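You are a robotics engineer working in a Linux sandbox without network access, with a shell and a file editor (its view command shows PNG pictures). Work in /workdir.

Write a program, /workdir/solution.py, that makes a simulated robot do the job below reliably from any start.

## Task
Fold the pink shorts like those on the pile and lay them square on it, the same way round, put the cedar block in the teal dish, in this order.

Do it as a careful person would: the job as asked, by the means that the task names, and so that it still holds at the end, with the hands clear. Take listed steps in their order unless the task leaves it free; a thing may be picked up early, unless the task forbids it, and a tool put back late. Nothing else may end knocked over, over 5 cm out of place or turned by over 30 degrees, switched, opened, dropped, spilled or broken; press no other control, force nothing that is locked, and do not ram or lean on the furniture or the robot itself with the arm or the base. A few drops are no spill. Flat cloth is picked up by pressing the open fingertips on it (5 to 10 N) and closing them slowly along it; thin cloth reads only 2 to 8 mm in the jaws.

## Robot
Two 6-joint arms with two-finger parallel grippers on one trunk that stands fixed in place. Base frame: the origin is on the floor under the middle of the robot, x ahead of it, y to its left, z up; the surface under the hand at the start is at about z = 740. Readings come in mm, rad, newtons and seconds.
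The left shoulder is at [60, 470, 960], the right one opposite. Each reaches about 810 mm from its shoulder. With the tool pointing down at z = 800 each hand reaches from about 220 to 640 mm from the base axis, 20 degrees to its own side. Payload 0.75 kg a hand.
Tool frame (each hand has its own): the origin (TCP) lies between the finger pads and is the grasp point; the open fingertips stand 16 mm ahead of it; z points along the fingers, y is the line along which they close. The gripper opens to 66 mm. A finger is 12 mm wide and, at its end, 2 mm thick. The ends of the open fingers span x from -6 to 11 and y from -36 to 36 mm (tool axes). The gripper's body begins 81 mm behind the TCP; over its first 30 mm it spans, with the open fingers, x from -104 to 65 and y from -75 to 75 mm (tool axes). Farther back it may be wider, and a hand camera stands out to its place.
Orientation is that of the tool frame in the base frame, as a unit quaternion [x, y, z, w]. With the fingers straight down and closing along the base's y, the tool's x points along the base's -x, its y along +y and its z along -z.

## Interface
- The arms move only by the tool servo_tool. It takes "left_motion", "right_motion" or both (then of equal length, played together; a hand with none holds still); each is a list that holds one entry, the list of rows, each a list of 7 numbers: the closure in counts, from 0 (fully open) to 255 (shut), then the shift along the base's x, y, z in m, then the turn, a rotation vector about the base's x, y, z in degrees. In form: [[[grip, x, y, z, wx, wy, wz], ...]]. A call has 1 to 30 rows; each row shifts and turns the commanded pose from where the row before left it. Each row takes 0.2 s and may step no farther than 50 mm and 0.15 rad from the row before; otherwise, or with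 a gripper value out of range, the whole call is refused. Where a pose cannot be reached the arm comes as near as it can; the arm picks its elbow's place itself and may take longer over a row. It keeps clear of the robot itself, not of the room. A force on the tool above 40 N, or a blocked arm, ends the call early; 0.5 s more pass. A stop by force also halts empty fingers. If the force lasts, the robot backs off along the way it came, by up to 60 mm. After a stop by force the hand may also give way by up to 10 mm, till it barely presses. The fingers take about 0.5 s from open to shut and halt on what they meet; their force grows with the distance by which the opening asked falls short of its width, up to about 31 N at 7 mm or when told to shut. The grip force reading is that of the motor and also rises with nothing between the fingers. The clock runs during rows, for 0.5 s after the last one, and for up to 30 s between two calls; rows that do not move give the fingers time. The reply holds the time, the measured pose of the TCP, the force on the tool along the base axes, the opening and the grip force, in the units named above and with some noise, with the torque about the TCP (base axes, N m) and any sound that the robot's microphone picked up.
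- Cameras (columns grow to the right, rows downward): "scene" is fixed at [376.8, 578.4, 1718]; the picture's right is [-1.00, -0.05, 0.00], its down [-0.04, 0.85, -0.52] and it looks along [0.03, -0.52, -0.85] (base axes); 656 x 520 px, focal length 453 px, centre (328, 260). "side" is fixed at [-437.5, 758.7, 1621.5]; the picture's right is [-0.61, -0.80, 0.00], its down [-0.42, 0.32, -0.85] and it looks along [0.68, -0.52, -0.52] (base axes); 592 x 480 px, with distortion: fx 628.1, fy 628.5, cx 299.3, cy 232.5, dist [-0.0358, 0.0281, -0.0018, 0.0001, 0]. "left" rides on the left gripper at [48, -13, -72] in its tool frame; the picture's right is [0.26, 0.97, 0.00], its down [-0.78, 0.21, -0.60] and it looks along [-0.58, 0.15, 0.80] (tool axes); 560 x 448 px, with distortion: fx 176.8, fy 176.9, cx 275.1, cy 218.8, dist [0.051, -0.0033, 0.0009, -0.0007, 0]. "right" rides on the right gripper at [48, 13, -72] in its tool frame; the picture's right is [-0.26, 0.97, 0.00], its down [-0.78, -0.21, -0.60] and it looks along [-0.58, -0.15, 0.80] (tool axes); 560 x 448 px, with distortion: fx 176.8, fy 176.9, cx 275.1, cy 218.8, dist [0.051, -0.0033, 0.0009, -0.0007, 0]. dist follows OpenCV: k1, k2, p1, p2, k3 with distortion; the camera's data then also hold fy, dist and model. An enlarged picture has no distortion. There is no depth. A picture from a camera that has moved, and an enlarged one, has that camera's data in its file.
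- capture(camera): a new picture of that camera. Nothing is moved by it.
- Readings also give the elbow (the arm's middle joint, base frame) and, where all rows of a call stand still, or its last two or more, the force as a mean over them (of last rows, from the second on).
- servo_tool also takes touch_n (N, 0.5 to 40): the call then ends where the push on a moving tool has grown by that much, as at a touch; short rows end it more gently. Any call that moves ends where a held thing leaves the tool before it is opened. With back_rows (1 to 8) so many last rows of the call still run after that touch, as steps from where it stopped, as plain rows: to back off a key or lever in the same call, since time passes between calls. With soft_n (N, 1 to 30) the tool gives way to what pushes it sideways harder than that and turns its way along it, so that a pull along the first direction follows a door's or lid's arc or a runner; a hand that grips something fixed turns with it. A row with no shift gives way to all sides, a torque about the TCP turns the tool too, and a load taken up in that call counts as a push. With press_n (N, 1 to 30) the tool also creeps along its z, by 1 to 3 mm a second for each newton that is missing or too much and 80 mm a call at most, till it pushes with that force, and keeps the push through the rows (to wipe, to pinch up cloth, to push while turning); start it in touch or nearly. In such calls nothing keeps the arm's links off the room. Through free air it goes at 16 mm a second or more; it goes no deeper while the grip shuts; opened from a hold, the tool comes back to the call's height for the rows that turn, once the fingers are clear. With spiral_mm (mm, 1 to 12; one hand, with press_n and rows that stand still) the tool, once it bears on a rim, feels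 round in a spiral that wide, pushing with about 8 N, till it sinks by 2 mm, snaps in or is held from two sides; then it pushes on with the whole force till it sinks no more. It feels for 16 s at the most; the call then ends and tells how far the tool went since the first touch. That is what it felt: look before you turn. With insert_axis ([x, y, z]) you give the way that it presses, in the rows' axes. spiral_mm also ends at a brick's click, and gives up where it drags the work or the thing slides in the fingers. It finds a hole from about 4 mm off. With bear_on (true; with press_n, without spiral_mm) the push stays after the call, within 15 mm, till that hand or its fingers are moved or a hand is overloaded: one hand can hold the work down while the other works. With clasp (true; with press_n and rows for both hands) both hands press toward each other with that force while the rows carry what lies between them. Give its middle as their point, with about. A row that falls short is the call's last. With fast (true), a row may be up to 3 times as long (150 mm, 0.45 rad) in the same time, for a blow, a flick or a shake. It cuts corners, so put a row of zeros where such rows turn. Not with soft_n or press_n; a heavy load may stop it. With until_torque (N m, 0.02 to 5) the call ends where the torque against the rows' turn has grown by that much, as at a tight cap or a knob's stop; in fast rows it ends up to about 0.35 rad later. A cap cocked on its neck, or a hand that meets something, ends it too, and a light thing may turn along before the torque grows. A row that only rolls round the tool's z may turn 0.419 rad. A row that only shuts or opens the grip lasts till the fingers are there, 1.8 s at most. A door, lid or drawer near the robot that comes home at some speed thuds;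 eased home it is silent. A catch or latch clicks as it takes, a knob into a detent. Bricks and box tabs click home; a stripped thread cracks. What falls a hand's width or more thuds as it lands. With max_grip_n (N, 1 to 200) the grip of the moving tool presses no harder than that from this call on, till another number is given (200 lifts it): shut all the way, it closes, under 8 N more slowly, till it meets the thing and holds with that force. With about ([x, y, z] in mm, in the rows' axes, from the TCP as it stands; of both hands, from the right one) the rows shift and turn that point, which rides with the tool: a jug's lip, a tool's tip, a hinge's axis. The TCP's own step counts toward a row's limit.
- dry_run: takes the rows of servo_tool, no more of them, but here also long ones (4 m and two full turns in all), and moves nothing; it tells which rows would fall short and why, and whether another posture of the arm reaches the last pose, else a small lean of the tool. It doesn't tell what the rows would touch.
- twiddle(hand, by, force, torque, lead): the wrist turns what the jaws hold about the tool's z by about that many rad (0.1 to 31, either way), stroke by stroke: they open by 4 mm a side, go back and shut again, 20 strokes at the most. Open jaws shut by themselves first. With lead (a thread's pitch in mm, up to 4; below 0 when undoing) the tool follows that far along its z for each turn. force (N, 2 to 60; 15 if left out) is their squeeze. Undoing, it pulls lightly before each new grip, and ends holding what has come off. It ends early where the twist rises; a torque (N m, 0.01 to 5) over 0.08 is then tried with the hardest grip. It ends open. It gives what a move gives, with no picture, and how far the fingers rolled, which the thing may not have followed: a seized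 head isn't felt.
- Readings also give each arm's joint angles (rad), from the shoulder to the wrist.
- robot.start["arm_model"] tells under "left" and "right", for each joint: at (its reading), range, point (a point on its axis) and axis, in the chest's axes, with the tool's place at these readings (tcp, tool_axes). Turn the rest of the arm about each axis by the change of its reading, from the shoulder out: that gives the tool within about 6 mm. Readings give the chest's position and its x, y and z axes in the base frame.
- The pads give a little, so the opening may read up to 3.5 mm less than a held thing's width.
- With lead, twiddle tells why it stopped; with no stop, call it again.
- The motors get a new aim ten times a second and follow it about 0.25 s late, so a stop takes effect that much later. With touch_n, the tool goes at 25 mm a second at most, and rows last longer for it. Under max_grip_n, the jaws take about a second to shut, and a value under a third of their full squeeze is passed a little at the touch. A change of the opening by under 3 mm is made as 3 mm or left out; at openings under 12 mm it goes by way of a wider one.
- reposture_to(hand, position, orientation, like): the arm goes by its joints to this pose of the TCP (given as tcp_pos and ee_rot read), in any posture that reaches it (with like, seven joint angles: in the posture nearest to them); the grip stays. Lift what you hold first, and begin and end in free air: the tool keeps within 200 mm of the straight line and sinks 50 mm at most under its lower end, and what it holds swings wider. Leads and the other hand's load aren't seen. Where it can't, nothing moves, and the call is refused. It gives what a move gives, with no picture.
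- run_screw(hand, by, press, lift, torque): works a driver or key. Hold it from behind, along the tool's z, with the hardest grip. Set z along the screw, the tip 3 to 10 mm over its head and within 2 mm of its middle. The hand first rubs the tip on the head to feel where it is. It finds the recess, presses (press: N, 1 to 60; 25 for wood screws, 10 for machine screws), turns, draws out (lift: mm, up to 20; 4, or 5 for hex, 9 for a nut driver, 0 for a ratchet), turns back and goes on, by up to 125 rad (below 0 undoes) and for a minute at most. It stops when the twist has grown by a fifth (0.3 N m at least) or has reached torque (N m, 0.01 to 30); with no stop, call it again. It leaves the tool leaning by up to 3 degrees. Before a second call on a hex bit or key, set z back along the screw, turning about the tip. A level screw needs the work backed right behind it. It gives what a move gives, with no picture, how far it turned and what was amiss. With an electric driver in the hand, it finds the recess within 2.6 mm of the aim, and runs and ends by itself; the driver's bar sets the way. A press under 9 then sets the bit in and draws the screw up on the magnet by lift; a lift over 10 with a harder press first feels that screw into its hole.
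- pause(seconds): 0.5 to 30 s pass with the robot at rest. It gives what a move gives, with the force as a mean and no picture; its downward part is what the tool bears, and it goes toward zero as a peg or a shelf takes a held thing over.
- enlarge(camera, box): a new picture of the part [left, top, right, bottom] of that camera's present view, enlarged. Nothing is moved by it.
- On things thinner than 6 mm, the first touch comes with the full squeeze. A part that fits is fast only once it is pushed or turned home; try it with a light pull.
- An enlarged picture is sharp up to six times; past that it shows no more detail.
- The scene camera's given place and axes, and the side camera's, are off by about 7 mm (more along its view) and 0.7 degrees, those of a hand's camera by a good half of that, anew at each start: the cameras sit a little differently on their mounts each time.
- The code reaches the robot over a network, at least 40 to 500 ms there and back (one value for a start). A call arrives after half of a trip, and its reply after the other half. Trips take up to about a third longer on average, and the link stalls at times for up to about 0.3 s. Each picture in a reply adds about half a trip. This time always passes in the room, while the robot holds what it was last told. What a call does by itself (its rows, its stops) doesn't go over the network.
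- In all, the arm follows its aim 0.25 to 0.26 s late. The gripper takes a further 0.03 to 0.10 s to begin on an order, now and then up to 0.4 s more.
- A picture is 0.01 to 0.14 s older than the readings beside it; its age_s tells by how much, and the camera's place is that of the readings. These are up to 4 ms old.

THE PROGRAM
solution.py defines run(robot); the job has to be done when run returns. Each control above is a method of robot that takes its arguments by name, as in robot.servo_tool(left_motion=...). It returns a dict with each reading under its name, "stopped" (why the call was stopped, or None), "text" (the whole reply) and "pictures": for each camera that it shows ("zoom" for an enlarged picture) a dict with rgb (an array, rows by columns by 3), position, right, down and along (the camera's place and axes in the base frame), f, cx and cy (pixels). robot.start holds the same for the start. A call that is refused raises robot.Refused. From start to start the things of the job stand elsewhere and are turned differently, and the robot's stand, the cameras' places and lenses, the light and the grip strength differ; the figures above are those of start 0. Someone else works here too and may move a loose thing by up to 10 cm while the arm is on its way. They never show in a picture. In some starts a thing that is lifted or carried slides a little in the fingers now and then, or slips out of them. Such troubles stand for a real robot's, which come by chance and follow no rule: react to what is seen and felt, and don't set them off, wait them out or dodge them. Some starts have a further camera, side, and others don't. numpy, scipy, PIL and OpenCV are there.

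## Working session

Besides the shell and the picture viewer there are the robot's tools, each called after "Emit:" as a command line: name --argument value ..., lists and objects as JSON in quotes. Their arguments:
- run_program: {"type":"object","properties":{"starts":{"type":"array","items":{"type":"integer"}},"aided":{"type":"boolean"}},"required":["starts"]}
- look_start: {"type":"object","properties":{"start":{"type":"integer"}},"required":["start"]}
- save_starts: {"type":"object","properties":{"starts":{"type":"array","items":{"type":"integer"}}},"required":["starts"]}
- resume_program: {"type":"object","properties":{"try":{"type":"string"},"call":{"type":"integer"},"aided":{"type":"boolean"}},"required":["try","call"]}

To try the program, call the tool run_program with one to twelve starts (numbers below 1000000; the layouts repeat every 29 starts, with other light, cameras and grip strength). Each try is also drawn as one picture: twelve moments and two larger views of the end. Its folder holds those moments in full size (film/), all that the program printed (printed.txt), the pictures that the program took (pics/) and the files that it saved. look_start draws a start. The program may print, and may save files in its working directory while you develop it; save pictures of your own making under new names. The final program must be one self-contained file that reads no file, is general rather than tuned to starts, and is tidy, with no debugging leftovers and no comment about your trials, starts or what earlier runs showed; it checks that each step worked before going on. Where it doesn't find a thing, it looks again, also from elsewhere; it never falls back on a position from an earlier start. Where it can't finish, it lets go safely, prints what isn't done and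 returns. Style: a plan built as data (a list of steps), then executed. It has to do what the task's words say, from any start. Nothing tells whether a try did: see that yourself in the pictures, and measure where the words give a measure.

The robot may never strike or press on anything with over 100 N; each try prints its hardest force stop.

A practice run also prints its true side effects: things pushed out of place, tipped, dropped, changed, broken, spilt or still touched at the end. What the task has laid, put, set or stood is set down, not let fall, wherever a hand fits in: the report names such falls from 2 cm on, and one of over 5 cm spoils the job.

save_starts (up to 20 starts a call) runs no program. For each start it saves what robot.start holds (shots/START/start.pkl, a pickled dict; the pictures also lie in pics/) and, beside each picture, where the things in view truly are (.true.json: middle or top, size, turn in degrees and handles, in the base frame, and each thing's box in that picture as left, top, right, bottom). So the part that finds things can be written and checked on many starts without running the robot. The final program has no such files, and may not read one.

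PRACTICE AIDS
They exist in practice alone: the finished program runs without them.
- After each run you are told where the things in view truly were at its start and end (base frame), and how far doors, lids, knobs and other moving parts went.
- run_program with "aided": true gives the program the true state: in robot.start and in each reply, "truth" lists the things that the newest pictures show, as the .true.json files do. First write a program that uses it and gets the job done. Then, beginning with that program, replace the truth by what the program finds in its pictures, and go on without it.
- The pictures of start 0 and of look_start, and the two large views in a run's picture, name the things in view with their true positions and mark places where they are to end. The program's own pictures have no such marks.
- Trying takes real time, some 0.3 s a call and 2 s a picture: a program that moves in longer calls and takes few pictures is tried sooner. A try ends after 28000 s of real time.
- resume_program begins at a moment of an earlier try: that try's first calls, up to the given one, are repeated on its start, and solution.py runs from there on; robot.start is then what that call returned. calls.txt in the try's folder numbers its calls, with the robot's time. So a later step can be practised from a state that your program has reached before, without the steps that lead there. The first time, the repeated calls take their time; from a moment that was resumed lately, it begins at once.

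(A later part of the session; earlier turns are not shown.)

Emit:
run_program --starts '[21,96,83,93,36,10,101,104,107,111,114,117]' --aided true

```text
start 21: the program ran to its end; ended at 277 s after 216 calls; force stops 0; side effects: none; picture: runs/032_start21/film.png
truly, at the start (base frame, mm): pink shorts middle [426.0, 40.0, 743.0], its own corners (two of the hem, then the upper outer ends) [[188.0, -277.0, 746.0], [188.0, 357.0, 746.0], [668.0, 239.0, 746.0], [667.0, -155.0, 750.0]], the middle of its top edge [668.0, 40.0, 743.0], 100% lying open; cedar block middle [719.0, -252.0, 751.0], turned -98.0 degrees; teal dish top [638.0, 364.0, 744.0], turned -117.0 degrees; folded blue shorts middle [342.0, -457.0, 764.0], turned -80.0 degrees; folded yellow shorts middle [349.0, -462.0, 748.0], turned -83.0 degrees; teal dish middle [638.0, 364.0, 751.0], turned -117.0 degrees
truly, at the end (base frame, mm): pink shorts middle [338.0, -457.0, 783.0], its own corners (two of the hem, then the upper outer ends) [[433.0, -606.0, 755.0], [454.0, -604.0, 764.0], [466.0, -490.0, 773.0], [477.0, -493.0, 797.0]], the middle of its top edge [450.0, -303.0, 780.0], 29% lying open; cedar block middle [637.0, 362.0, 755.0], turned -12.0 degrees; teal dish top [638.0, 366.0, 744.0], turned -117.0 degrees; folded blue shorts middle [341.0, -470.0, 764.0], turned -83.0 degrees; folded yellow shorts middle [351.0, -464.0, 748.0], turned -86.0 degrees; teal dish middle [638.0, 366.0, 751.0], turned -117.0 degrees

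start 96: the program ran to its end; ended at 274 s after 217 calls; force stops 1, the hardest at 40 N; side effects: none; picture: runs/032_start96/film.png
truly, at the start (base frame, mm): pink shorts middle [426.0, -10.0, 743.0], its own corners (two of the hem, then the upper outer ends) [[188.0, -327.0, 746.0], [188.0, 307.0, 746.0], [668.0, 189.0, 746.0], [667.0, -205.0, 750.0]], the middle of its top edge [668.0, -10.0, 743.0], 100% lying open; cedar block middle [594.0, -419.0, 751.0], turned 57.0 degrees; teal dish top [430.0, 363.0, 744.0], turned -94.0 degrees; teal dish middle [430.0, 363.0, 751.0], turned -94.0 degrees; folded blue shorts middle [335.0, -496.0, 764.0], turned -84.0 degrees; folded yellow shorts middle [341.0, -501.0, 748.0], turned -87.0 degrees
truly, at the end (base frame, mm): pink shorts middle [356.0, -475.0, 783.0], its own corners (two of the hem, then the upper outer ends) [[426.0, -638.0, 755.0], [432.0, -642.0, 767.0], [486.0, -522.0, 770.0], [486.0, -536.0, 789.0]], the middle of its top edge [487.0, -342.0, 789.0], 28% lying open; cedar block middle [429.0, 359.0, 755.0], turned 166.0 degrees; teal dish top [430.0, 363.0, 744.0], turned -94.0 degrees; folded blue shorts middle [350.0, -482.0, 764.0], turned -87.0 degrees; folded yellow shorts middle [358.0, -482.0, 748.0], turned -90.0 degrees; teal dish middle [430.0, 363.0, 751.0], turned -94.0 degrees

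start 83: the program ran to its end; ended at 243 s after 212 calls; force stops 0; side effects: none; picture: runs/032_start83/film.png
truly, at the start (base frame, mm): pink shorts middle [426.0, -10.0, 743.0], its own corners (two of the hem, then the upper outer ends) [[188.0, -327.0, 746.0], [188.0, 307.0, 746.0], [668.0, 189.0, 746.0], [667.0, -205.0, 750.0]], the middle of its top edge [668.0, -10.0, 743.0], 100% lying open; cedar block middle [612.0, -456.0, 751.0], turned -160.0 degrees; teal dish top [645.0, 327.0, 744.0], turned -125.0 degrees; folded blue shorts middle [339.0, -521.0, 764.0], turned -89.0 degrees
truly, at the end (base frame, mm): pink shorts middle [326.0, -522.0, 782.0], its own corners (two of the hem, then the upper outer ends) [[378.0, -687.0, 755.0], [398.0, -696.0, 751.0], [441.0, -572.0, 775.0], [454.0, -577.0, 803.0]], the middle of its top edge [468.0, -392.0, 776.0], 31% lying open; cedar block middle [636.0, 315.0, 755.0], turned -16.0 degrees; teal dish top [645.0, 327.0, 744.0], turned -125.0 degrees; folded blue shorts middle [325.0, -531.0, 764.0], turned -92.0 degrees; folded yellow shorts middle [335.0, -533.0, 748.0], turned -94.0 degrees; teal dish middle [645.0, 327.0, 751.0], turned -125.0 degrees

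start 93: the program ran to its end; ended at 247 s after 197 calls; force stops 0; side effects: none; picture: runs/032_start93/film.png
truly, at the start (base frame, mm): pink shorts middle [476.0, 40.0, 743.0], its own corners (two of the hem, then the upper outer ends) [[238.0, -277.0, 746.0], [238.0, 357.0, 746.0], [718.0, 239.0, 746.0], [717.0, -155.0, 750.0]], the middle of its top edge [718.0, 40.0, 743.0], 100% lying open; cedar block middle [620.0, -338.0, 751.0], turned -118.0 degrees; teal dish top [611.0, 401.0, 744.0], turned -87.0 degrees; teal dish middle [611.0, 401.0, 751.0], turned -87.0 degrees; folded blue shorts middle [372.0, -458.0, 764.0], turned -83.0 degrees; folded yellow shorts middle [379.0, -463.0, 748.0], turned -85.0 degrees
truly, at the end (base frame, mm): pink shorts middle [360.0, -454.0, 783.0], its own corners (two of the hem, then the upper outer ends) [[428.0, -613.0, 774.0], [430.0, -622.0, 784.0], [516.0, -497.0, 775.0], [506.0, -505.0, 795.0]], the middle of its top edge [498.0, -315.0, 792.0], 31% lying open; cedar block middle [612.0, 398.0, 755.0], turned -9.0 degrees; teal dish top [611.0, 401.0, 744.0], turned -87.0 degrees; folded blue shorts middle [379.0, -466.0, 764.0], turned -85.0 degrees; folded yellow shorts middle [390.0, -460.0, 748.0], turned -88.0 degrees; teal dish middle [611.0, 401.0, 751.0], turned -87.0 degrees
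The folded shorts seem to lie up to 16 mm off the pile's edges.

start 36: the program ran to its end; ended at 289 s after 197 calls; force stops 0; side effects: none; picture: runs/032_start36/film.png
truly, at the start (base frame, mm): pink shorts middle [476.0, 40.0, 743.0], its own corners (two of the hem, then the upper outer ends) [[238.0, -277.0, 746.0], [238.0, 357.0, 746.0], [718.0, 239.0, 746.0], [717.0, -155.0, 750.0]], the middle of its top edge [718.0, 40.0, 743.0], 100% lying open; cedar block middle [646.0, -395.0, 751.0], turned -134.0 degrees; teal dish top [451.0, 439.0, 744.0], turned -82.0 degrees; teal dish middle [451.0, 439.0, 751.0], turned -82.0 degrees; folded blue shorts middle [367.0, -443.0, 764.0], turned -84.0 degrees; folded yellow shorts middle [373.0, -448.0, 748.0], turned -87.0 degrees
truly, at the end (base frame, mm): pink shorts middle [364.0, -431.0, 783.0], its own corners (two of the hem, then the upper outer ends) [[410.0, -602.0, 770.0], [466.0, -590.0, 786.0], [489.0, -461.0, 774.0], [514.0, -471.0, 787.0]], the middle of its top edge [484.0, -278.0, 786.0], 32% lying open; cedar block middle [453.0, 440.0, 755.0], turned -2.0 degrees; teal dish top [451.0, 439.0, 744.0], turned -82.0 degrees; folded blue shorts middle [384.0, -448.0, 764.0], turned -86.0 degrees; folded yellow shorts middle [393.0, -444.0, 748.0], turned -89.0 degrees; teal dish middle [451.0, 439.0, 751.0], turned -82.0 degrees

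start 10: the program ran to its end; ended at 80 s after 78 calls; force stops 0; side effects: none; picture: runs/032_start10/film.png
truly, at the start (base frame, mm): pink shorts middle [476.0, -60.0, 743.0], its own corners (two of the hem, then the upper outer ends) [[238.0, -377.0, 746.0], [238.0, 257.0, 746.0], [718.0, 139.0, 746.0], [717.0, -255.0, 750.0]], the middle of its top edge [718.0, -60.0, 743.0], 100% lying open; cedar block middle [615.0, -551.0, 751.0], turned 141.0 degrees; teal dish top [531.0, 336.0, 744.0], turned -76.0 degrees; folded blue shorts middle [410.0, -549.0, 764.0], turned -85.0 degrees; folded yellow shorts middle [417.0, -554.0, 748.0], turned -88.0 degrees; teal dish middle [531.0, 336.0, 751.0], turned -76.0 degrees
truly, at the end (base frame, mm): pink shorts middle [437.0, 56.0, 745.0], its own corners (two of the hem, then the upper outer ends) [[181.0, -102.0, 741.0], [185.0, 307.0, 741.0], [670.0, 243.0, 745.0], [658.0, -151.0, 749.0]], the middle of its top edge [672.0, 44.0, 742.0], 86% lying open; cedar block middle [615.0, -551.0, 751.0], turned 141.0 degrees; teal dish top [531.0, 336.0, 744.0], turned -76.0 degrees; folded blue shorts middle [410.0, -549.0, 764.0], turned -85.0 degrees; folded yellow shorts middle [417.0, -554.0, 748.0], turned -88.0 degrees; teal dish middle [531.0, 336.0, 751.0], turned -76.0 degrees
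Stopped: the shorts are not to be seen with their legs together. Not done: take the shorts by their middle line; fold the shorts in half; find the halved shorts; slide the pile within reach of both hands; find the cross line of the shorts; measure the pile; take the shorts by their cross line; fold the shorts onto the pile; check the folded shorts; slide the pile back to its place; put the block in the dish

start 101: the program ran to its end; ended at 250 s after 196 calls; force stops 0; side effects: none; picture: runs/032_start101/film.png
truly, at the start (base frame, mm): pink shorts middle [426.0, -10.0, 743.0], its own corners (two of the hem, then the upper outer ends) [[188.0, -327.0, 746.0], [188.0, 307.0, 746.0], [668.0, 189.0, 746.0], [667.0, -205.0, 750.0]], the middle of its top edge [668.0, -10.0, 743.0], 100% lying open; cedar block middle [637.0, -381.0, 751.0], turned -99.0 degrees; teal dish top [447.0, 380.0, 744.0], turned -87.0 degrees; folded blue shorts middle [399.0, -510.0, 764.0], turned -84.0 degrees; folded yellow shorts middle [405.0, -515.0, 748.0], turned -87.0 degrees; teal dish middle [447.0, 380.0, 751.0], turned -87.0 degrees
truly, at the end (base frame, mm): pink shorts middle [386.0, -501.0, 782.0], its own corners (two of the hem, then the upper outer ends) [[473.0, -637.0, 773.0], [471.0, -663.0, 784.0], [535.0, -548.0, 773.0], [532.0, -548.0, 800.0]], the middle of its top edge [523.0, -356.0, 783.0], 30% lying open; cedar block middle [447.0, 377.0, 755.0], turned -14.0 degrees; teal dish top [447.0, 380.0, 744.0], turned -87.0 degrees; folded blue shorts middle [403.0, -514.0, 764.0], turned -84.0 degrees; teal dish middle [447.0, 380.0, 751.0], turned -87.0 degrees; folded yellow shorts middle [413.0, -506.0, 748.0],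 turned -87.0 degrees

start 104: the program ran to its end; ended at 350 s after 215 calls; force stops 0; side effects: none; picture: runs/032_start104/film.png
truly, at the start (base frame, mm): pink shorts middle [476.0, -60.0, 743.0], its own corners (two of the hem, then the upper outer ends) [[238.0, -377.0, 746.0], [238.0, 257.0, 746.0], [718.0, 139.0, 746.0], [717.0, -255.0, 750.0]], the middle of its top edge [718.0, -60.0, 743.0], 100% lying open; cedar block middle [753.0, -406.0, 751.0], turned -19.0 degrees; teal dish top [595.0, 275.0, 744.0], turned -90.0 degrees; folded blue shorts middle [401.0, -538.0, 764.0], turned -88.0 degrees; folded yellow shorts middle [408.0, -543.0, 748.0], turned -91.0 degrees; teal dish middle [595.0, 275.0, 751.0], turned -90.0 degrees
truly, at the end (base frame, mm): pink shorts middle [400.0, -536.0, 783.0], its own corners (two of the hem, then the upper outer ends) [[472.0, -703.0, 772.0], [466.0, -702.0, 791.0], [547.0, -573.0, 769.0], [535.0, -603.0, 782.0]], the middle of its top edge [545.0, -408.0, 793.0], 30% lying open; cedar block middle [598.0, 275.0, 755.0], turned 160.0 degrees; teal dish top [595.0, 275.0, 744.0], turned -90.0 degrees; folded blue shorts middle [405.0, -546.0, 764.0], turned -88.0 degrees; folded yellow shorts middle [418.0, -542.0, 748.0], turned -92.0 degrees; teal dish middle [595.0, 275.0, 751.0], turned -90.0 degrees

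start 107: the program ran to its end; ended at 262 s after 230 calls; force stops 1, the hardest at 40 N; side effects: none; picture: runs/032_start107/film.png
truly, at the start (base frame, mm): pink shorts middle [426.0, 40.0, 743.0], its own corners (two of the hem, then the upper outer ends) [[188.0, -277.0, 746.0], [188.0, 357.0, 746.0], [668.0, 239.0, 746.0], [667.0, -155.0, 750.0]], the middle of its top edge [668.0, 40.0, 743.0], 100% lying open; cedar block middle [567.0, -467.0, 751.0], turned -115.0 degrees; teal dish top [473.0, 408.0, 744.0], turned -109.0 degrees; folded blue shorts middle [316.0, -457.0, 764.0], turned -90.0 degrees; folded yellow shorts middle [322.0, -463.0, 748.0], turned -92.0 degrees
truly, at the end (base frame, mm): pink shorts middle [332.0, -449.0, 781.0], its own corners (two of the hem, then the upper outer ends) [[370.0, -622.0, 741.0], [371.0, -636.0, 772.0], [468.0, -457.0, 773.0], [460.0, -510.0, 786.0]], the middle of its top edge [465.0, -319.0, 787.0], 31% lying open; cedar block middle [472.0, 409.0, 755.0], turned -5.0 degrees; teal dish top [473.0, 408.0, 744.0], turned -109.0 degrees; folded blue shorts middle [342.0, -459.0, 764.0], turned -92.0 degrees; folded yellow shorts middle [350.0, -461.0, 748.0], turned -95.0 degrees; teal dish middle [473.0, 408.0, 751.0], turned -109.0 degrees

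start 111: the program ran to its end; ended at 255 s after 199 calls; force stops 0; side effects: none; picture: runs/032_start111/film.png
truly, at the start (base frame, mm): pink shorts middle [476.0, 40.0, 743.0], its own corners (two of the hem, then the upper outer ends) [[238.0, -277.0, 746.0], [238.0, 357.0, 746.0], [718.0, 239.0, 746.0], [717.0, -155.0, 750.0]], the middle of its top edge [718.0, 40.0, 743.0], 100% lying open; cedar block middle [634.0, -488.0, 751.0], turned 139.0 degrees; teal dish top [551.0, 437.0, 744.0], turned -125.0 degrees; folded blue shorts middle [379.0, -448.0, 764.0], turned -84.0 degrees; folded yellow shorts middle [386.0, -453.0, 748.0], turned -87.0 degrees
truly, at the end (base frame, mm): pink shorts middle [383.0, -444.0, 782.0], its own corners (two of the hem, then the upper outer ends) [[461.0, -606.0, 765.0], [470.0, -612.0, 775.0], [516.0, -500.0, 773.0], [521.0, -495.0, 799.0]], the middle of its top edge [519.0, -307.0, 782.0], 30% lying open; cedar block middle [552.0, 438.0, 755.0], turned -3.0 degrees; teal dish top [551.0, 437.0, 744.0], turned -125.0 degrees; folded blue shorts middle [388.0, -461.0, 764.0], turned -87.0 degrees; folded yellow shorts middle [399.0, -456.0, 748.0], turned -91.0 degrees; teal dish middle [551.0, 437.0, 751.0], turned -125.0 degrees

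start 114: the program ran to its end; ended at 250 s after 208 calls; force stops 0; side effects: none; picture: runs/032_start114/film.png
truly, at the start (base frame, mm): pink shorts middle [426.0, -10.0, 743.0], its own corners (two of the hem, then the upper outer ends) [[188.0, -327.0, 746.0], [188.0, 307.0, 746.0], [668.0, 189.0, 746.0], [667.0, -205.0, 750.0]], the middle of its top edge [668.0, -10.0, 743.0], 100% lying open; cedar block middle [661.0, -428.0, 751.0], turned -52.0 degrees; teal dish top [617.0, 384.0, 744.0], turned -108.0 degrees; teal dish middle [617.0, 384.0, 751.0], turned -108.0 degrees
truly, at the end (base frame, mm): pink shorts middle [351.0, -500.0, 781.0], its own corners (two of the hem, then the upper outer ends) [[394.0, -666.0, 763.0], [396.0, -668.0, 791.0], [508.0, -540.0, 771.0], [510.0, -566.0, 782.0]], the middle of its top edge [512.0, -371.0, 792.0], 32% lying open; cedar block middle [617.0, 387.0, 755.0], turned 171.0 degrees; teal dish top [617.0, 384.0, 744.0], turned -108.0 degrees; folded blue shorts middle [368.0, -507.0, 764.0], turned -88.0 degrees; folded yellow shorts middle [378.0, -504.0, 748.0], turned -91.0 degrees; teal dish middle [617.0, 384.0, 751.0], turned -108.0 degrees

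start 117: the program ran to its end; ended at 272 s after 209 calls; force stops 0; side effects: none; picture: runs/032_start117/film.png
truly, at the start (base frame, mm): pink shorts middle [426.0, -10.0, 743.0], its own corners (two of the hem, then the upper outer ends) [[188.0, -327.0, 746.0], [188.0, 307.0, 746.0], [668.0, 189.0, 746.0], [667.0, -205.0, 750.0]], the middle of its top edge [668.0, -10.0, 743.0], 100% lying open; cedar block middle [546.0, -484.0, 751.0], turned 44.0 degrees; teal dish top [602.0, 303.0, 744.0], turned -94.0 degrees; folded blue shorts middle [329.0, -504.0, 764.0], turned -86.0 degrees; folded yellow shorts middle [336.0, -509.0, 748.0], turned -88.0 degrees; teal dish middle [602.0, 303.0, 751.0], turned -94.0 degrees
truly, at the end (base frame, mm): pink shorts middle [339.0, -482.0, 782.0], its own corners (two of the hem, then the upper outer ends) [[384.0, -620.0, 777.0], [427.0, -643.0, 778.0], [484.0, -529.0, 775.0], [488.0, -498.0, 789.0]], the middle of its top edge [460.0, -335.0, 772.0], 30% lying open; cedar block middle [606.0, 303.0, 755.0], turned 163.0 degrees; teal dish top [602.0, 305.0, 744.0], turned -94.0 degrees; folded blue shorts middle [349.0, -499.0, 764.0], turned -86.0 degrees; folded yellow shorts middle [360.0, -489.0, 748.0], turned -89.0 degrees; teal dish middle [602.0, 305.0, 751.0], turned -94.0 degrees
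```

```bash
cd /workdir && ls runs | tail -20 && python3 dev/res.py 032
```

```text
027_start89
027_start93
027_start96
027_start99
028_start83
029_start83
030_start83
031_start80
032_start10
032_start101
032_start104
032_start107
032_start111
032_start114
032_start117
032_start21
032_start36
032_start83
032_start93
032_start96
10: [-2 90]  the shorts are not to be seen with their legs together
21: [56 72] out far,left,near,right [-7,-3,-23,-14] S[266,-3] W[260,271] H[235,-303,-7] near[[30,-8],[23,-277]] hands[5,5] top 35 seen [-2,-5,-15,-13.] pile[392,-197]4.0 n4 
36: [60 46] out far,left,near,right [-9,10,5,-9] S[252,10] W[245,269] H[159,-308,1] near[[26,-2],[-5,-286]] hands[5,-6] top 30 seen [-8,12,10,5.] pile[416,-234]9.0 n4 final[-11,4,8,-3] 
83: [54 72] out far,left,near,right [-1,-13,-14,4] S[277,-13] W[256,269] H[220,-321,-19] near[[36,-24],[14,-277]] hands[2,2] top 35 seen [-3,2,-4,1.] pile[409,-223]6.0 n3 
93: [64 72] out far,left,near,right [-3,-5,10,5] S[272,-15] W[274,264] H[178,-314,12] near[[30,-5],[-10,-267]] hands[-6,-6] top 36 seen [-2,4,16,-7.] pile[405,-224]8.0 n5 final[-4,-9,11,8]  91 pinch:442 stopped in row 1 (right hand): the held thing left the tool; the commanded po
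96: [60 70] out far,left,near,right [4,-7,-15,9] S[282,-21] W[273,272] H[215,-319,-3] near[[52,-7],[15,-266]] hands[-1,0] top 35 seen [4,-5,-14,-6.] pile[352,-225]14.0 n7  74 push:723 stopped in row 3 (right hand): the force on the tool passed its limit at 40 N 
101: [54 74] out far,left,near,right [-1,-9,-13,-4] S[277,-9] W[267,264] H[192,-309,13] near[[13,-15],[17,-276]] hands[-5,-1] top 40 seen [-5,2,3,-9.] pile[412,-209]10.0 n5 final[-3,-14,-12,2]  91 pinch:443 stopped in row 2 (right hand): the held thing left the tool; the commanded po
104: [54 58] out far,left,near,right [6,-14,-6,-3] S[284,-23] W[280,266] H[200,-314,1] near[[32,-14],[6,-266]] hands[-17,-3] top 33 seen [-2,-3,0,1.] pile[414,-241]10.0 n6 final[6,-18,-7,1] 
107: [60 72] out far,left,near,right [-14,6,6,36] S[256,-13] W[264,258] H[174,-340,-31] near[[46,1],[-6,-281]] hands[3,-4] top 31 seen [-11,12,4,10.] pile[357,-231]2.0 n4 final[-13,6,5,18]  152 push:723 stopped in row 2 (right hand): the force on the tool passed its limit at 40 N 199 deliver_block:1003 stopped in row 2 (left hand): the held thing left the tool; the com 200 deliver_block:1020 stopped in row 1 (left hand): the held thing left the tool; the com
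111: [40 66] out far,left,near,right [-1,-7,-11,-8] S[277,-7] W[265,270] H[214,-309,4] near[[30,-12],[11,-267]] hands[0,3] top 38 seen [-2,8,-4,-3.] pile[414,-189]8.0 n5 final[0,-12,-10,-3] 
114: [58 46] out far,left,near,right [12,-7,10,2] S[289,-28] W[279,279] H[161,-319,-5] near[[35,-7],[-10,-298]] hands[-18,-11] top 28 seen [1,-2,13,0.] pile[421,-210]10.0 n6 
117: [48 38] out far,left,near,right [1,9,-15,-4] S[264,1] W[273,279] H[207,-304,8] near[[27,-13],[15,-274]] hands[5,-1] top 35 seen [-3,10,-2,-9.] pile[398,-212]8.0 n4 final[0,6,-13,1]  95 pinch:443 stopped in row 2 (right hand): the held thing left the tool; the commanded po
far left near right | nearL nearR | handL handR | S W H Sv top
[ -1.2  -3.6  -6.    1.3  32.5   6.4  -2.5  -2.  272.4 268.  201.5 -11.   34.2]
[ 6.9  8.  11.1 12.7  9.8 11.4  8.   4.4 11.1  6.4 21.  10.6  3.3]
```

```bash
cd /workdir && wc dev/p1.py dev/p2.py dev/p3.py && cat dev/p1.py
```

```text
  113   543  4457 dev/p1.py
  388  2528 20511 dev/p2.py
  571  3734 31313 dev/p3.py
 1072  6805 56281 total
import re
from dataclasses import dataclass
from itertools import compress

import cv2
import numpy as np
from scipy.ndimage import map_coordinates
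from scipy.optimize import least_squares
from scipy.spatial.transform import Rotation as Rot

TABLE = 740.0
UP = np.array([0.0, 0.0, 1.0])


def turn(degrees, axis=UP):
    return Rot.from_rotvec(np.radians(degrees) * np.asarray(axis))


def heading(vector):
    return float(np.degrees(np.arctan2(vector[1], vector[0])))


def at_height(point, z):
    return np.array([point[0], point[1], z], float)


@dataclass
class Frame:
    """A place on the table with its own axes: u leads away from the robot, v to the left."""
    x: float
    y: float
    yaw: float

    @property
    def u(self):
        return turn(self.yaw).apply([1.0, 0.0, 0.0])

    @property
    def v(self):
        return turn(self.yaw).apply([0.0, 1.0, 0.0])

    def at(self, u, v, z=TABLE):
        return np.array([self.x, self.y, z]) + np.multiply.outer(u, self.u) + np.multiply.outer(v, self.v)

    def local(self, point):
        return (np.asarray(point)[..., :2] - [self.x, self.y]) @ np.array([self.u[:2], self.v[:2]]).T


# ---------------------------------------------------------------- pictures

# Hues are (log red/green, log blue/green), taken against that of the bare table.
WOOD_HUE = np.array([0.13, -0.27])
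HUES = {"table": (0.0, 0.0), "pink": (0.35, 0.35), "blue": (-0.32, 0.47), "teal": (-0.62, 0.26),
        "cedar": (0.37, 0.0), "yellow": (0.12, -0.6), "robot": (-0.12, 0.25)}
LABEL = {name: index for index, name in enumerate(HUES)}


class Picture:
    """A picture with every pixel sorted by hue, and the camera that took it.

    A camera's error is a turn about the pivot (a rotation vector in degrees) and a shift in mm, in the base's axes.
    """

    def __init__(self, camera, data, error, pivot=None):
        self.camera = camera
        self.place = np.array(data["position"], float)
        self.pivot = self.place if pivot is None else pivot
        self.axes = np.array([data["right"], data["down"], data["along"]], float).T
        self.focus = np.array([data["f"], data.get("fy", data["f"])])
        self.centre = np.array([data["cx"], data["cy"]])
        self.lens = data.get("dist", [0.0] * 5)
        self.error = np.array(error, float)
        self.tones = np.log(cv2.GaussianBlur(data["rgb"].astype(np.float32), (0, 0), 0.8) + 8)
        self.labels = self.sort_pixels()

    def pixels(self, points, error=None):
        error = self.error if error is None else error
        undone = (points - self.pivot - error[3:]) @ Rot.from_rotvec(error[:3], degrees=True).as_matrix()
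        local = (undone + self.pivot - self.place) @ self.axes
        x, y = np.moveaxis(local[..., :2] / np.maximum(local[..., 2:], 1.0), -1, 0)
        k1, k2, p1, p2, k3 = self.lens
        r2 = np.minimum(x * x + y * y, 5.0)
        gain = 1 + r2 * (k1 + r2 * (k2 + r2 * k3))
        bent = [x * gain + 2 * p1 * x * y + p2 * (r2 + 2 * x * x), y * gain + p1 * (r2 + 2 * y * y) + 2 * p2 * x * y]
        return np.stack(bent, -1) * self.focus + self.centre

    @staticmethod
    def sample(image, pixels, outside):
        return map_coordinates(image, [pixels[..., 1], pixels[..., 0]], order=0, cval=outside)

    def labels_at(self, pixels):
        return self.sample(self.labels, pixels, LABEL["robot"])

    def sort_pixels(self):
        red, green, blue = np.moveaxis(self.tones, -1, 0)
        hue = np.stack([red - green, blue - green], -1)
        x, y = np.mgrid[200:800:8, -560:560:8]
        top = self.pixels(np.stack([x, y, np.full_like(x, TABLE)], -1).reshape(-1, 3))
        seen = np.stack([self.sample(plane, top, np.nan) for plane in (hue[..., 0], hue[..., 1], green)], -1)
        wood = np.append(WOOD_HUE, np.log(170.0))
        for _ in range(3):
            like = (np.linalg.norm(seen[:, :2] - wood[:2], axis=1) < 0.15) & (seen[:, 2] > wood[2] - 0.6)
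            if like.sum() > 50:
                wood = np.median(seen[like], axis=0)
        apart = np.linalg.norm(hue[..., None, :] - wood[:2] - np.array(list(HUES.values())), axis=-1)
        labels = apart.argmin(-1).astype(np.uint8)
        dim = np.isin(labels, (LABEL["table"], LABEL["yellow"])) & (green < wood[2] - 0.62)
        labels[dim | (np.max([red, green, blue], axis=0) < wood[2] - 1.35)] = LABEL["robot"]
        return labels


# ---------------------------------------------------------------- finding things
```

```bash
cd /workdir && cat dev/p2.py
```

```text
@dataclass
class Shape:
    """An outline in a thing's own frame: its corners (u, v, height) run clockwise, its sides reach down to foot.

    Each bend is a function that gives the shift of the points for one unit of a further parameter.
    """
    colour: str
    corners: np.ndarray
    foot: float
    yaws: range
    bends: tuple = ()
    usual: tuple = ()

    def __post_init__(self):
        self.corners = np.array(self.corners, float)
        self.top = TABLE + self.corners[:, 2].max()
        points, normals = [], []
        for a, b in zip(self.corners, np.roll(self.corners, -1, axis=0)):
            count = max(1, int(np.linalg.norm(b - a) / 5))
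            points += [a + (b - a) * (i + 0.5) / count for i in range(count)]
            normals += [np.cross(UP, b - a) / np.hypot(*(b - a)[:2])] * count
        self.points, self.normals = np.array(points), np.array(normals)

    def place(self, pose, points):
        """Own points (u, v, height) in the base frame; pose is x, y, yaw and the amounts of the bends."""
        points = np.array(points, float)
        u, v = own = points.T[:2]
        for amount, bend in zip(pose[3:], self.bends):
            du, dv = bend(*own)
            u, v = u + amount * du, v + amount * dv
        return Frame(*pose[:3]).at(u, v) + np.multiply.outer(points.T[2], UP)

    def edges(self, pose, eye):
        """The points and normals of the silhouette as seen from eye."""
        points, normals = self.place(pose, self.points), turn(pose[2]).apply(self.normals)
        facing = np.clip(((eye - points) * normals).sum(1) / 20, 0, 1)
        points[:, 2] += facing * (TABLE + self.foot - points[:, 2])
        return points, normals


def evidence(pictures, points, colour):
    """For each point: 1 where all cameras that see it show this colour, -1 where none does, 0 where it is hidden."""
    labels = np.array([picture.labels_at(picture.pixels(points)) for picture in pictures])
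    views = (labels != LABEL["robot"]).sum(0)
    return ((2 * (labels == LABEL[colour]).sum(0) - views) / np.maximum(views, 1)).astype(np.float32)


def pink_extent(pictures, frame, us, vs, z):
    """The last of the vs up to which the strip over us is pink."""
    points = frame.at(*np.meshgrid(us, vs), z)
    return vs[np.cumsum(evidence(pictures, points, "pink").mean(1)).argmax()]


def find_slit(picture, frame):
    """How far to the left of the frame's origin a thin line runs through the cloth along u, or None."""
    us, vs = np.arange(-40.0, 41.0, 2.0), np.arange(-42.0, 43.0)
    best = (0.02, None)
    for slant in np.arange(-0.12, 0.13, 0.03):
        u, v = np.meshgrid(us, vs)
        pixels = picture.pixels(frame.at(u, v + slant * u, TABLE + 4)).astype(np.float32)
        tones = cv2.remap(picture.tones, pixels[..., 0], pixels[..., 1], cv2.INTER_LINEAR)
        left, middle, right = tones[16:], tones[8:-8], tones[:-16]
        apart = np.linalg.norm(middle - (left + right) / 2, axis=-1) - np.linalg.norm(left - right, axis=-1) / 2
        score = np.median(apart, axis=1)
        if score.max() > best[0]:
            best = (score.max(), vs[8 + score.argmax()])
    note("slit", best[0] * 100, best[1] if best[1] is not None else 999)
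    return best[1]


def rough_pose(shape, pictures, near=None):
    """The best match of the filled outline with the table seen from above, and its share of a full match."""
    size = np.linalg.norm(shape.corners[:, :2], axis=1).max()
    cell = 5.0 if size > 100 else 2.5
    x, y = np.mgrid[50:900:cell, -850:700:cell]
    seen = evidence(pictures, np.stack([x, y, np.full_like(x, shape.top)], -1), shape.colour)
    allowed = np.hypot(x - near[0], y - near[1]) < near[2] if near else x > 0
    half = int(size / cell) + 6
    bent = list(shape.usual) or [0.0] * len(shape.bends)
    best = (-2.0, None)
    for yaw in shape.yaws:
        corners = shape.place([0, 0, yaw, *bent], shape.corners)[:, 1::-1] / cell + half
        inside = cv2.fillPoly(np.zeros((2 * half + 1,) * 2, np.float32), [corners.round().astype(np.int32)], 1)
        kernel = 2 * inside - cv2.dilate(inside, np.ones((9, 9)))
        match = cv2.filter2D(seen, -1, kernel / np.abs(kernel).sum(), borderType=cv2.BORDER_CONSTANT)
        index = np.unravel_index(np.where(allowed, match, -1).argmax(), match.shape)
        if match[index] > best[0]:
            best = (match[index], [x[index], y[index], yaw, *bent])
    return np.array(best[1]), best[0]


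def edge_hits(picture, shape, pose, window):
    """For each point of the outline, the nearest pixel on its normal, within window mm, where the colour ends."""
    points, normals = shape.edges(pose, picture.place)
    origin = picture.pixels(points)
    along = picture.pixels(points + np.cross(normals, UP)) - origin
    out = along[:, ::-1] * [1, -1]
    out /= np.linalg.norm(out, axis=1, keepdims=True) + 1e-9
    outward = ((picture.pixels(points + normals) - origin) * out).sum(1)
    out *= np.sign(outward)[:, None]
    steps = np.arange(-70, 70, 0.5)
    labels = picture.labels_at(origin[:, None] + steps[:, None] * out[:, None])
    own, hidden = labels == LABEL[shape.colour], labels == LABEL["robot"]
    ends = own[:, :-12] & own[:, 4:-8] & ~own[:, 5:-7] & ~own[:, 12:] & ~hidden[:, 12:]
    offsets = steps[4:-8] + 0.25
    away = np.where(ends, np.abs(offsets), np.inf)
    found = away.min(1) < np.maximum(window * np.abs(outward), 2.0)
    return found, (origin + offsets[away.argmin(1)][:, None] * out)[found], out[found], np.abs(outward)[found]


def fit_outline(shape, pose, pictures, doubts, windows):
    """Fit the pose and each camera's error to the edges. Returns the pose and the share of the outline that was met."""
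    size, expected = len(pose), [picture.error.copy() for picture in pictures]
    spread = np.concatenate([np.repeat(doubt, 3) for doubt in doubts])
    state = np.concatenate([pose, np.zeros(len(spread))])
    loose = np.array([200.0, 200.0, 45.0] + [20.0] * len(shape.bends))
    for window in windows:
        hits = [edge_hits(picture, shape, state[:size], window) for picture in pictures]

        def misses(guess):
            parts = [(guess[:size] - pose) / loose, guess[size:] / spread]
            for i, (picture, (found, pixels, out, scale)) in enumerate(zip(pictures, hits)):
                points = shape.edges(guess[:size], picture.place)[0][found]
                error = expected[i] + guess[size + 6 * i:size + 6 * i + 6]
                miss = ((picture.pixels(points, error) - pixels) * out).sum(1) / np.hypot(1.0, scale * window / 5)
                parts.append(0.4 * np.sign(miss) * np.sqrt(np.log1p(miss * miss)))
            return np.concatenate(parts)

        state = least_squares(misses, state, x_scale=np.concatenate([np.ones(size), spread]), max_nfev=12).x
        for i, picture in enumerate(pictures):
            picture.error = expected[i] + state[size + 6 * i:size + 6 * i + 6]
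    return state[:size], np.any([hit[0] for hit in hits], axis=0).mean()


def raised(corners, height):
    return np.column_stack([corners, np.broadcast_to(height, len(corners))])


def rectangle(length, width, height):
    return raised(np.array([(-1, -1), (-1, 1), (1, 1), (1, -1)]) * [length / 2, width / 2], height)


# The shorts' frame has its origin in the middle of the waistband; the legs lie toward -u.
LENGTH = 480.0
LEFT_HALF = np.array([(0, 36), (0, 317), (172, 301), (192, 286), (220, 285), (262, 277), (325, 258), (398, 224),
                      (441, 199), (480, 197)], float) - [LENGTH, 0]
RIGHT_HALF = LEFT_HALF[::-1] * [1, -1]
CROTCH = np.array([(160, -20), (176, -16), (187, -9), (192, 0), (187, 9), (176, 16), (160, 20)], float) - [LENGTH, 0]
FLAT = raised(np.vstack([LEFT_HALF, RIGHT_HALF, CROTCH]), 5)

SHORTS = Shape("pink", FLAT, 3, range(-30, 31, 3))
JOINED = Shape("pink", raised(np.vstack([LEFT_HALF, RIGHT_HALF]), 5), 3, range(-30, 31, 3), usual=(42, 0, 0, 0), bends=(
    lambda u, v: (-np.abs(v) / LENGTH, np.sign(v) * u / LENGTH),       # the halves swing in about the waistband
    lambda u, v: (0 * u, np.sign(v) * np.minimum(u / 192 + 1.5, 0)),   # the legs shear inward
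    lambda u, v: (0 * u, (u / LENGTH) ** 2),                           # the whole is bowed sideways
    lambda u, v: (v / 317, 0 * u)))                                    # one half lies ahead of the other
HALVED = Shape("pink", raised(np.vstack([RIGHT_HALF[:-1], [(-LENGTH, -30), (0, 0)]]), 16), 3, range(-30, 31, 3), bends=(
    lambda u, v: (0 * u, (v > -35) * (1 + u / LENGTH)),                # the fold's edge at the waistband
    lambda u, v: (0 * u, (v > -35) * -u / LENGTH),                     # and at the hem
    lambda u, v: ((u > -50) * (v / 200 + 0.5), 0 * u)))                # the waistband's slant
PILE_SIZE, PILE_TOP = np.array([278.0, 317.0]), TABLE + 32
PILE = Shape("blue", [(-135, -120, 28), (-135, 152, 32), (134, 152, 32), (134, -36, 32), (95, -39, 30), (63, -58, 26),
                      (63, -135, 20), (50, -138, 20), (50, -151, 18), (-67, -137, 20)], 17, range(-30, 31, 3))
BLOCK = Shape("cedar", rectangle(55, 36, 22), 0, range(-90, 90, 6))
DISH = Shape("teal", rectangle(108, 108, 22), 12, range(-45, 45, 6))


# ---------------------------------------------------------------- arms

LEFT, RIGHT = HANDS = ("left", "right")
SHOULDER = {LEFT: np.array([60.0, 470.0, 960.0]), RIGHT: np.array([60.0, -470.0, 960.0])}
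UPPER_ARM, FOREARM, WRIST_TO_TIP, TCP_TO_TIP, OPEN = 305.8, 300.0, 215.7, 16.0, 66.0


def attitude(yaw=0.0, lean=0.0):
    """Fingers down and closing across the heading yaw, their tips leaning toward it."""
    return turn(yaw) * turn(-lean, [0.0, 1.0, 0.0]) * Rot.from_quat([0, 1, 0, 0])


def room(hand, tip, tools):
    """How far, in mm or their like, the arm stays from its limits for each tool attitude (as matrices)."""
    def dot(a, b):
        return (a * b).sum(-1)

    along = tools[..., 2]
    wrist = tip - WRIST_TO_TIP * along - SHOULDER[hand]
    span, swing = np.linalg.norm(wrist, axis=-1), np.arctan2(wrist[..., 1], wrist[..., 0])
    spread = np.clip((UPPER_ARM ** 2 + span ** 2 - FOREARM ** 2) / (2 * UPPER_ARM * span), -1, 1)
    drop = np.arccos(wrist[..., 2] / span) - np.arccos(spread)
    elbow = UPPER_ARM * np.stack([np.sin(drop) * np.cos(swing), np.sin(drop) * np.sin(swing), np.cos(drop)], -1)
    forearm = (wrist - elbow) / np.linalg.norm(wrist - elbow, axis=-1, keepdims=True)
    side = np.stack([-np.sin(swing), np.cos(swing), 0 * swing], -1)
    bend = np.arccos(np.clip(dot(forearm, along), -1, 1))
    twist = np.arctan2(dot(along, side), dot(along, np.cross(side, forearm)))
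    hinge = np.cross(forearm, along)
    roll = np.arctan2(dot(np.cross(hinge, tools[..., 1]), along), dot(hinge, tools[..., 1]))
    return np.min([585 - span, (1.4 - drop) * 300, (2.1 - bend) * 200, (bend - 0.15) * 200,
                   (1.9 - np.abs(twist)) * 100, (2.9 - np.abs(roll)) * 100], axis=0)


def within_reach(hand, tip, tool, cheap, dear, ratio=3.0, limits=(60, 45)):
    """The attitude tool, turned as little as it takes to reach tip: rather about the axis cheap than about dear."""
    a, b = np.mgrid[-limits[0]:limits[0] + 1:2.0, -limits[1]:limits[1] + 1:1.5].reshape(2, -1)
    tools = Rot.from_rotvec(np.outer(b, dear), degrees=True) * Rot.from_rotvec(np.outer(a, cheap), degrees=True) * tool
    return tools[np.argmin(np.hypot(a, ratio * b) + 10 * np.maximum(0, 8 - room(hand, tip, tools.as_matrix())))]


def reachable(hand, tip, tool):
    return tip, within_reach(hand, tip, tool, np.array([1.0, 0, 0]), np.array([0, 1.0, 0]), ratio=1.0)


class Arms:
    """Moves the fingertips. A waypoint maps hands to (tip, attitude) or (tip, attitude, opening)."""

    def __init__(self, robot):
        self.robot, self.reading = robot, robot.start
        self.skew = {hand: Rot.identity() for hand in HANDS}    # true attitude = skew * read attitude
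        self.offset = {hand: np.zeros(3) for hand in HANDS}     # true tip = read tip + offset
        self.opening = {hand: OPEN for hand in HANDS}
        self.sent = {hand: self.read(hand) for hand in HANDS}

    def read(self, hand):
        tool = Rot.from_quat(self.reading[hand + "_ee_rot"])
        return self.reading[hand + "_tcp_pos"] + tool.apply(TCP_TO_TIP * UP), tool

    def tip(self, hand):
        return self.read(hand)[0] + self.offset[hand]

    def aim(self, hand):
        return self.sent[hand][0] + self.offset[hand], self.skew[hand] * self.sent[hand][1]

    def width(self, hand):
        return self.reading[hand + "_grip_width"]

    def shifted(self, hands, shift):
        return {hand: (self.aim(hand)[0] + shift, self.aim(hand)[1]) for hand in hands}

    def lifted(self, hands, shift):
        return {hand: reachable(hand, *point) for hand, point in self.shifted(hands, shift).items()}

    def holding(self, hands, least=1.0):
        return all(self.width(hand) > least for hand in hands)

    def states(self, way, step):
        """The commanded tip, attitude and opening of each hand, row by row."""
        now = {hand: (*self.sent[hand], self.opening[hand]) for hand in HANDS if any(hand in point for point in way)}
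        for point in way:
            goal = dict(now)
            for hand, (tip, tool, *opening) in point.items():
                goal[hand] = (tip - self.offset[hand], self.skew[hand].inv() * tool, (*opening, now[hand][2])[0])
            turns = {hand: (goal[hand][1] * now[hand][1].inv()).as_rotvec() for hand in now}
            count = int(np.ceil(max(1, *(np.linalg.norm(goal[hand][0] - now[hand][0]) / step for hand in now),
                                    *(np.linalg.norm(turns[hand]) / 0.14 for hand in now))))
            for share in np.arange(1, count + 1) / count:
                yield {hand: (tip + share * (goal[hand][0] - tip), Rot.from_rotvec(share * turns[hand]) * tool,
                              opening + share * (goal[hand][2] - opening)) for hand, (tip, tool, opening) in now.items()}
            now = goal

    def rows(self, states):
        """The arguments of servo_tool that lead through these states."""
        rows = {hand: [] for hand in states[0]}
        for state in states:
            for hand, (tip, tool, opening) in state.items():
                last_tip, last_tool = self.sent[hand]
                shift = tip - last_tip - tool.apply(TCP_TO_TIP * UP) + last_tool.apply(TCP_TO_TIP * UP)
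                rows[hand].append([float(np.clip(255 * (1 - opening / OPEN), 0, 255)), *(shift / 1000).tolist(),
                                   *(tool * last_tool.inv()).as_rotvec(degrees=True).tolist()])
                self.sent[hand] = (tip, tool)
        return {hand + "_motion": [rows[hand]] for hand in rows}

    def move(self, *way, step=46.0, **options):
        """Go through the waypoints. Returns whether the hands got to the last one."""
        states = list(self.states(way, step))
        while states:
            self.reading = self.robot.servo_tool(**self.rows(states[:30]), **options)
            short = re.findall(r"(left|right) hand out of reach.*?row (\d+).*?short by ([\d.]+)", self.reading["text"])
            done = int(short[0][1]) if short else min(30, len(states))
            for hand, (tip, tool, opening) in states[done - 1].items():
                self.sent[hand], self.opening[hand] = (tip, tool), opening
            stuck = states[0] if self.reading["stopped"] else [hand for hand, _, gap in short if float(gap) > 12]
            if stuck:
                self.sent.update({hand: self.read(hand) for hand in stuck})
                return False
            states = states[done:]
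        return True

    def untwist(self):
        """Bring both arms back into the posture in which they started."""
        start = self.robot.start
        for hand in HANDS:
            self.reading = self.robot.reposture_to(hand=hand, position=start[hand + "_tcp_pos"], orientation=start[hand + "_ee_rot"],
                                                   like=start[hand + "_joint angles"])
            self.sent[hand] = self.read(hand)

    def grip(self, hands, opening, **options):
        return self.move({hand: (*self.aim(hand), opening) for hand in hands}, **options)

    def settle(self, point):
        """Take out most of what the soft joints trail sideways behind this waypoint; returns it so corrected."""
        return {hand: (tip + 0.8 * (tip - self.tip(hand)) * [1, 1, 0], *rest) for hand, (tip, *rest) in point.items()}

    def press(self, spots, depth):
        """Come down on the spots (waypoints for the fingertips) till the soft joints have given way by depth."""
        def above(point, height):
            return {hand: (tip + (height + heel(tool)) * UP, tool, *rest) for hand, (tip, tool, *rest) in point.items()}

        def heel(tool):
            return max(tool.apply([-11.0, 0.0, 0.0])[2], tool.apply([6.0, 0.0, 0.0])[2])

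        if not self.move(above(spots, 50), above(spots, 12)):
            return False
        depths = {hand: depth + np.clip(self.tip(hand)[2] - self.aim(hand)[0][2] - 4, 0, 6) for hand in spots}
        spots = self.settle(spots)
        self.move(above(spots, 3), above(spots, -depth / 2), above(spots, -depth))
        for _ in range(3):
            lacks = {hand: depths[hand] + self.aim(hand)[0][2] - self.tip(hand)[2] for hand in spots}
            if max(lacks.values()) < 1.5:
                break
            self.move({hand: self.shifted([hand], -min(lack + 1, 7) * UP)[hand] for hand, lack in lacks.items() if lack > 0})
        return all(self.tip(hand)[2] < spots[hand][0][2] + 22 for hand in spots)

    def pinch(self, spots, depth, first=OPEN):
        """Gather flat cloth between the fingers; a part stroke to the opening first deepens the catch."""
        if not self.press(spots, depth):
            return False
        note("snap", "pressed")
        if first < OPEN:
            down, up = self.shifted(spots, 0), self.shifted(spots, 40 * UP)
            self.grip(spots, first)
            self.move(up, step=25)
            self.move({hand: (*up[hand], OPEN) for hand in spots})
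            self.move(down, step=15)
        self.grip(spots, 0.0, max_grip_n=28)
        note("snap", "shut")
        return True


class Eyes:
    """Finds things. The first survey learns each camera's error; each later one tells where the fingertips truly are."""

    def __init__(self, robot, arms):
        self.robot, self.arms = robot, arms
        self.fixed = [camera for camera in ("scene", "side") if camera in robot.start["pictures"]]
        self.errors, self.pictures = {}, []

    def look(self, hands):
        return [Picture(camera, self.robot.capture(camera=camera)["pictures"][camera], self.errors.get(camera, np.zeros(6)),
                        self.arms.read(camera)[0] if camera in HANDS else None) for camera in (*hands, *self.fixed)]

    def calibrate(self, shape):
        pictures = self.look(HANDS)
        doubts = [(3.0, 5.0) if picture.camera in HANDS else (0.5, 5.0) for picture in pictures]
        pose, share = fit_outline(shape, rough_pose(shape, pictures)[0], pictures, doubts, (45, 30, 18, 10, 7))
        if share < 0.7:
            return None
        for picture in pictures:
            self.errors[picture.camera] = picture.error
        self.correct_hands(pictures)
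        return pose

    def correct_hands(self, pictures):
        for picture in pictures:
            if picture.camera in HANDS:
                self.arms.skew[picture.camera] = Rot.from_rotvec(picture.error[:3], degrees=True)
                self.arms.offset[picture.camera] = picture.error[3:] * [1, 1, 0]

    def find(self, shape, pictures, near=None, least=0.5):
        """The pose of the shape in these pictures, or None."""
        pose, match = rough_pose(shape, pictures, near)
        doubts = [(1.0, 4.0) if picture.camera in HANDS else (0.1, 1.0) for picture in pictures]
        windows = (40, 25, 14, 8) if shape.colour == "pink" else (20, 12, 7)
        pose, share = fit_outline(shape, pose, pictures, doubts, windows)
        note("find", shape, pose, match, share, pictures)
        return pose if match > 0.2 and share >= least else None

    def sight(self, shape, hands, near=None, least=0.5):
        """Find the shape, and learn from it where these hands truly are in their present posture."""
        self.pictures = self.look(hands)
        pose = self.find(shape, self.pictures, near, least)
        if pose is not None:
            self.correct_hands(self.pictures)
        return pose


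def note(*args):
    pass
```

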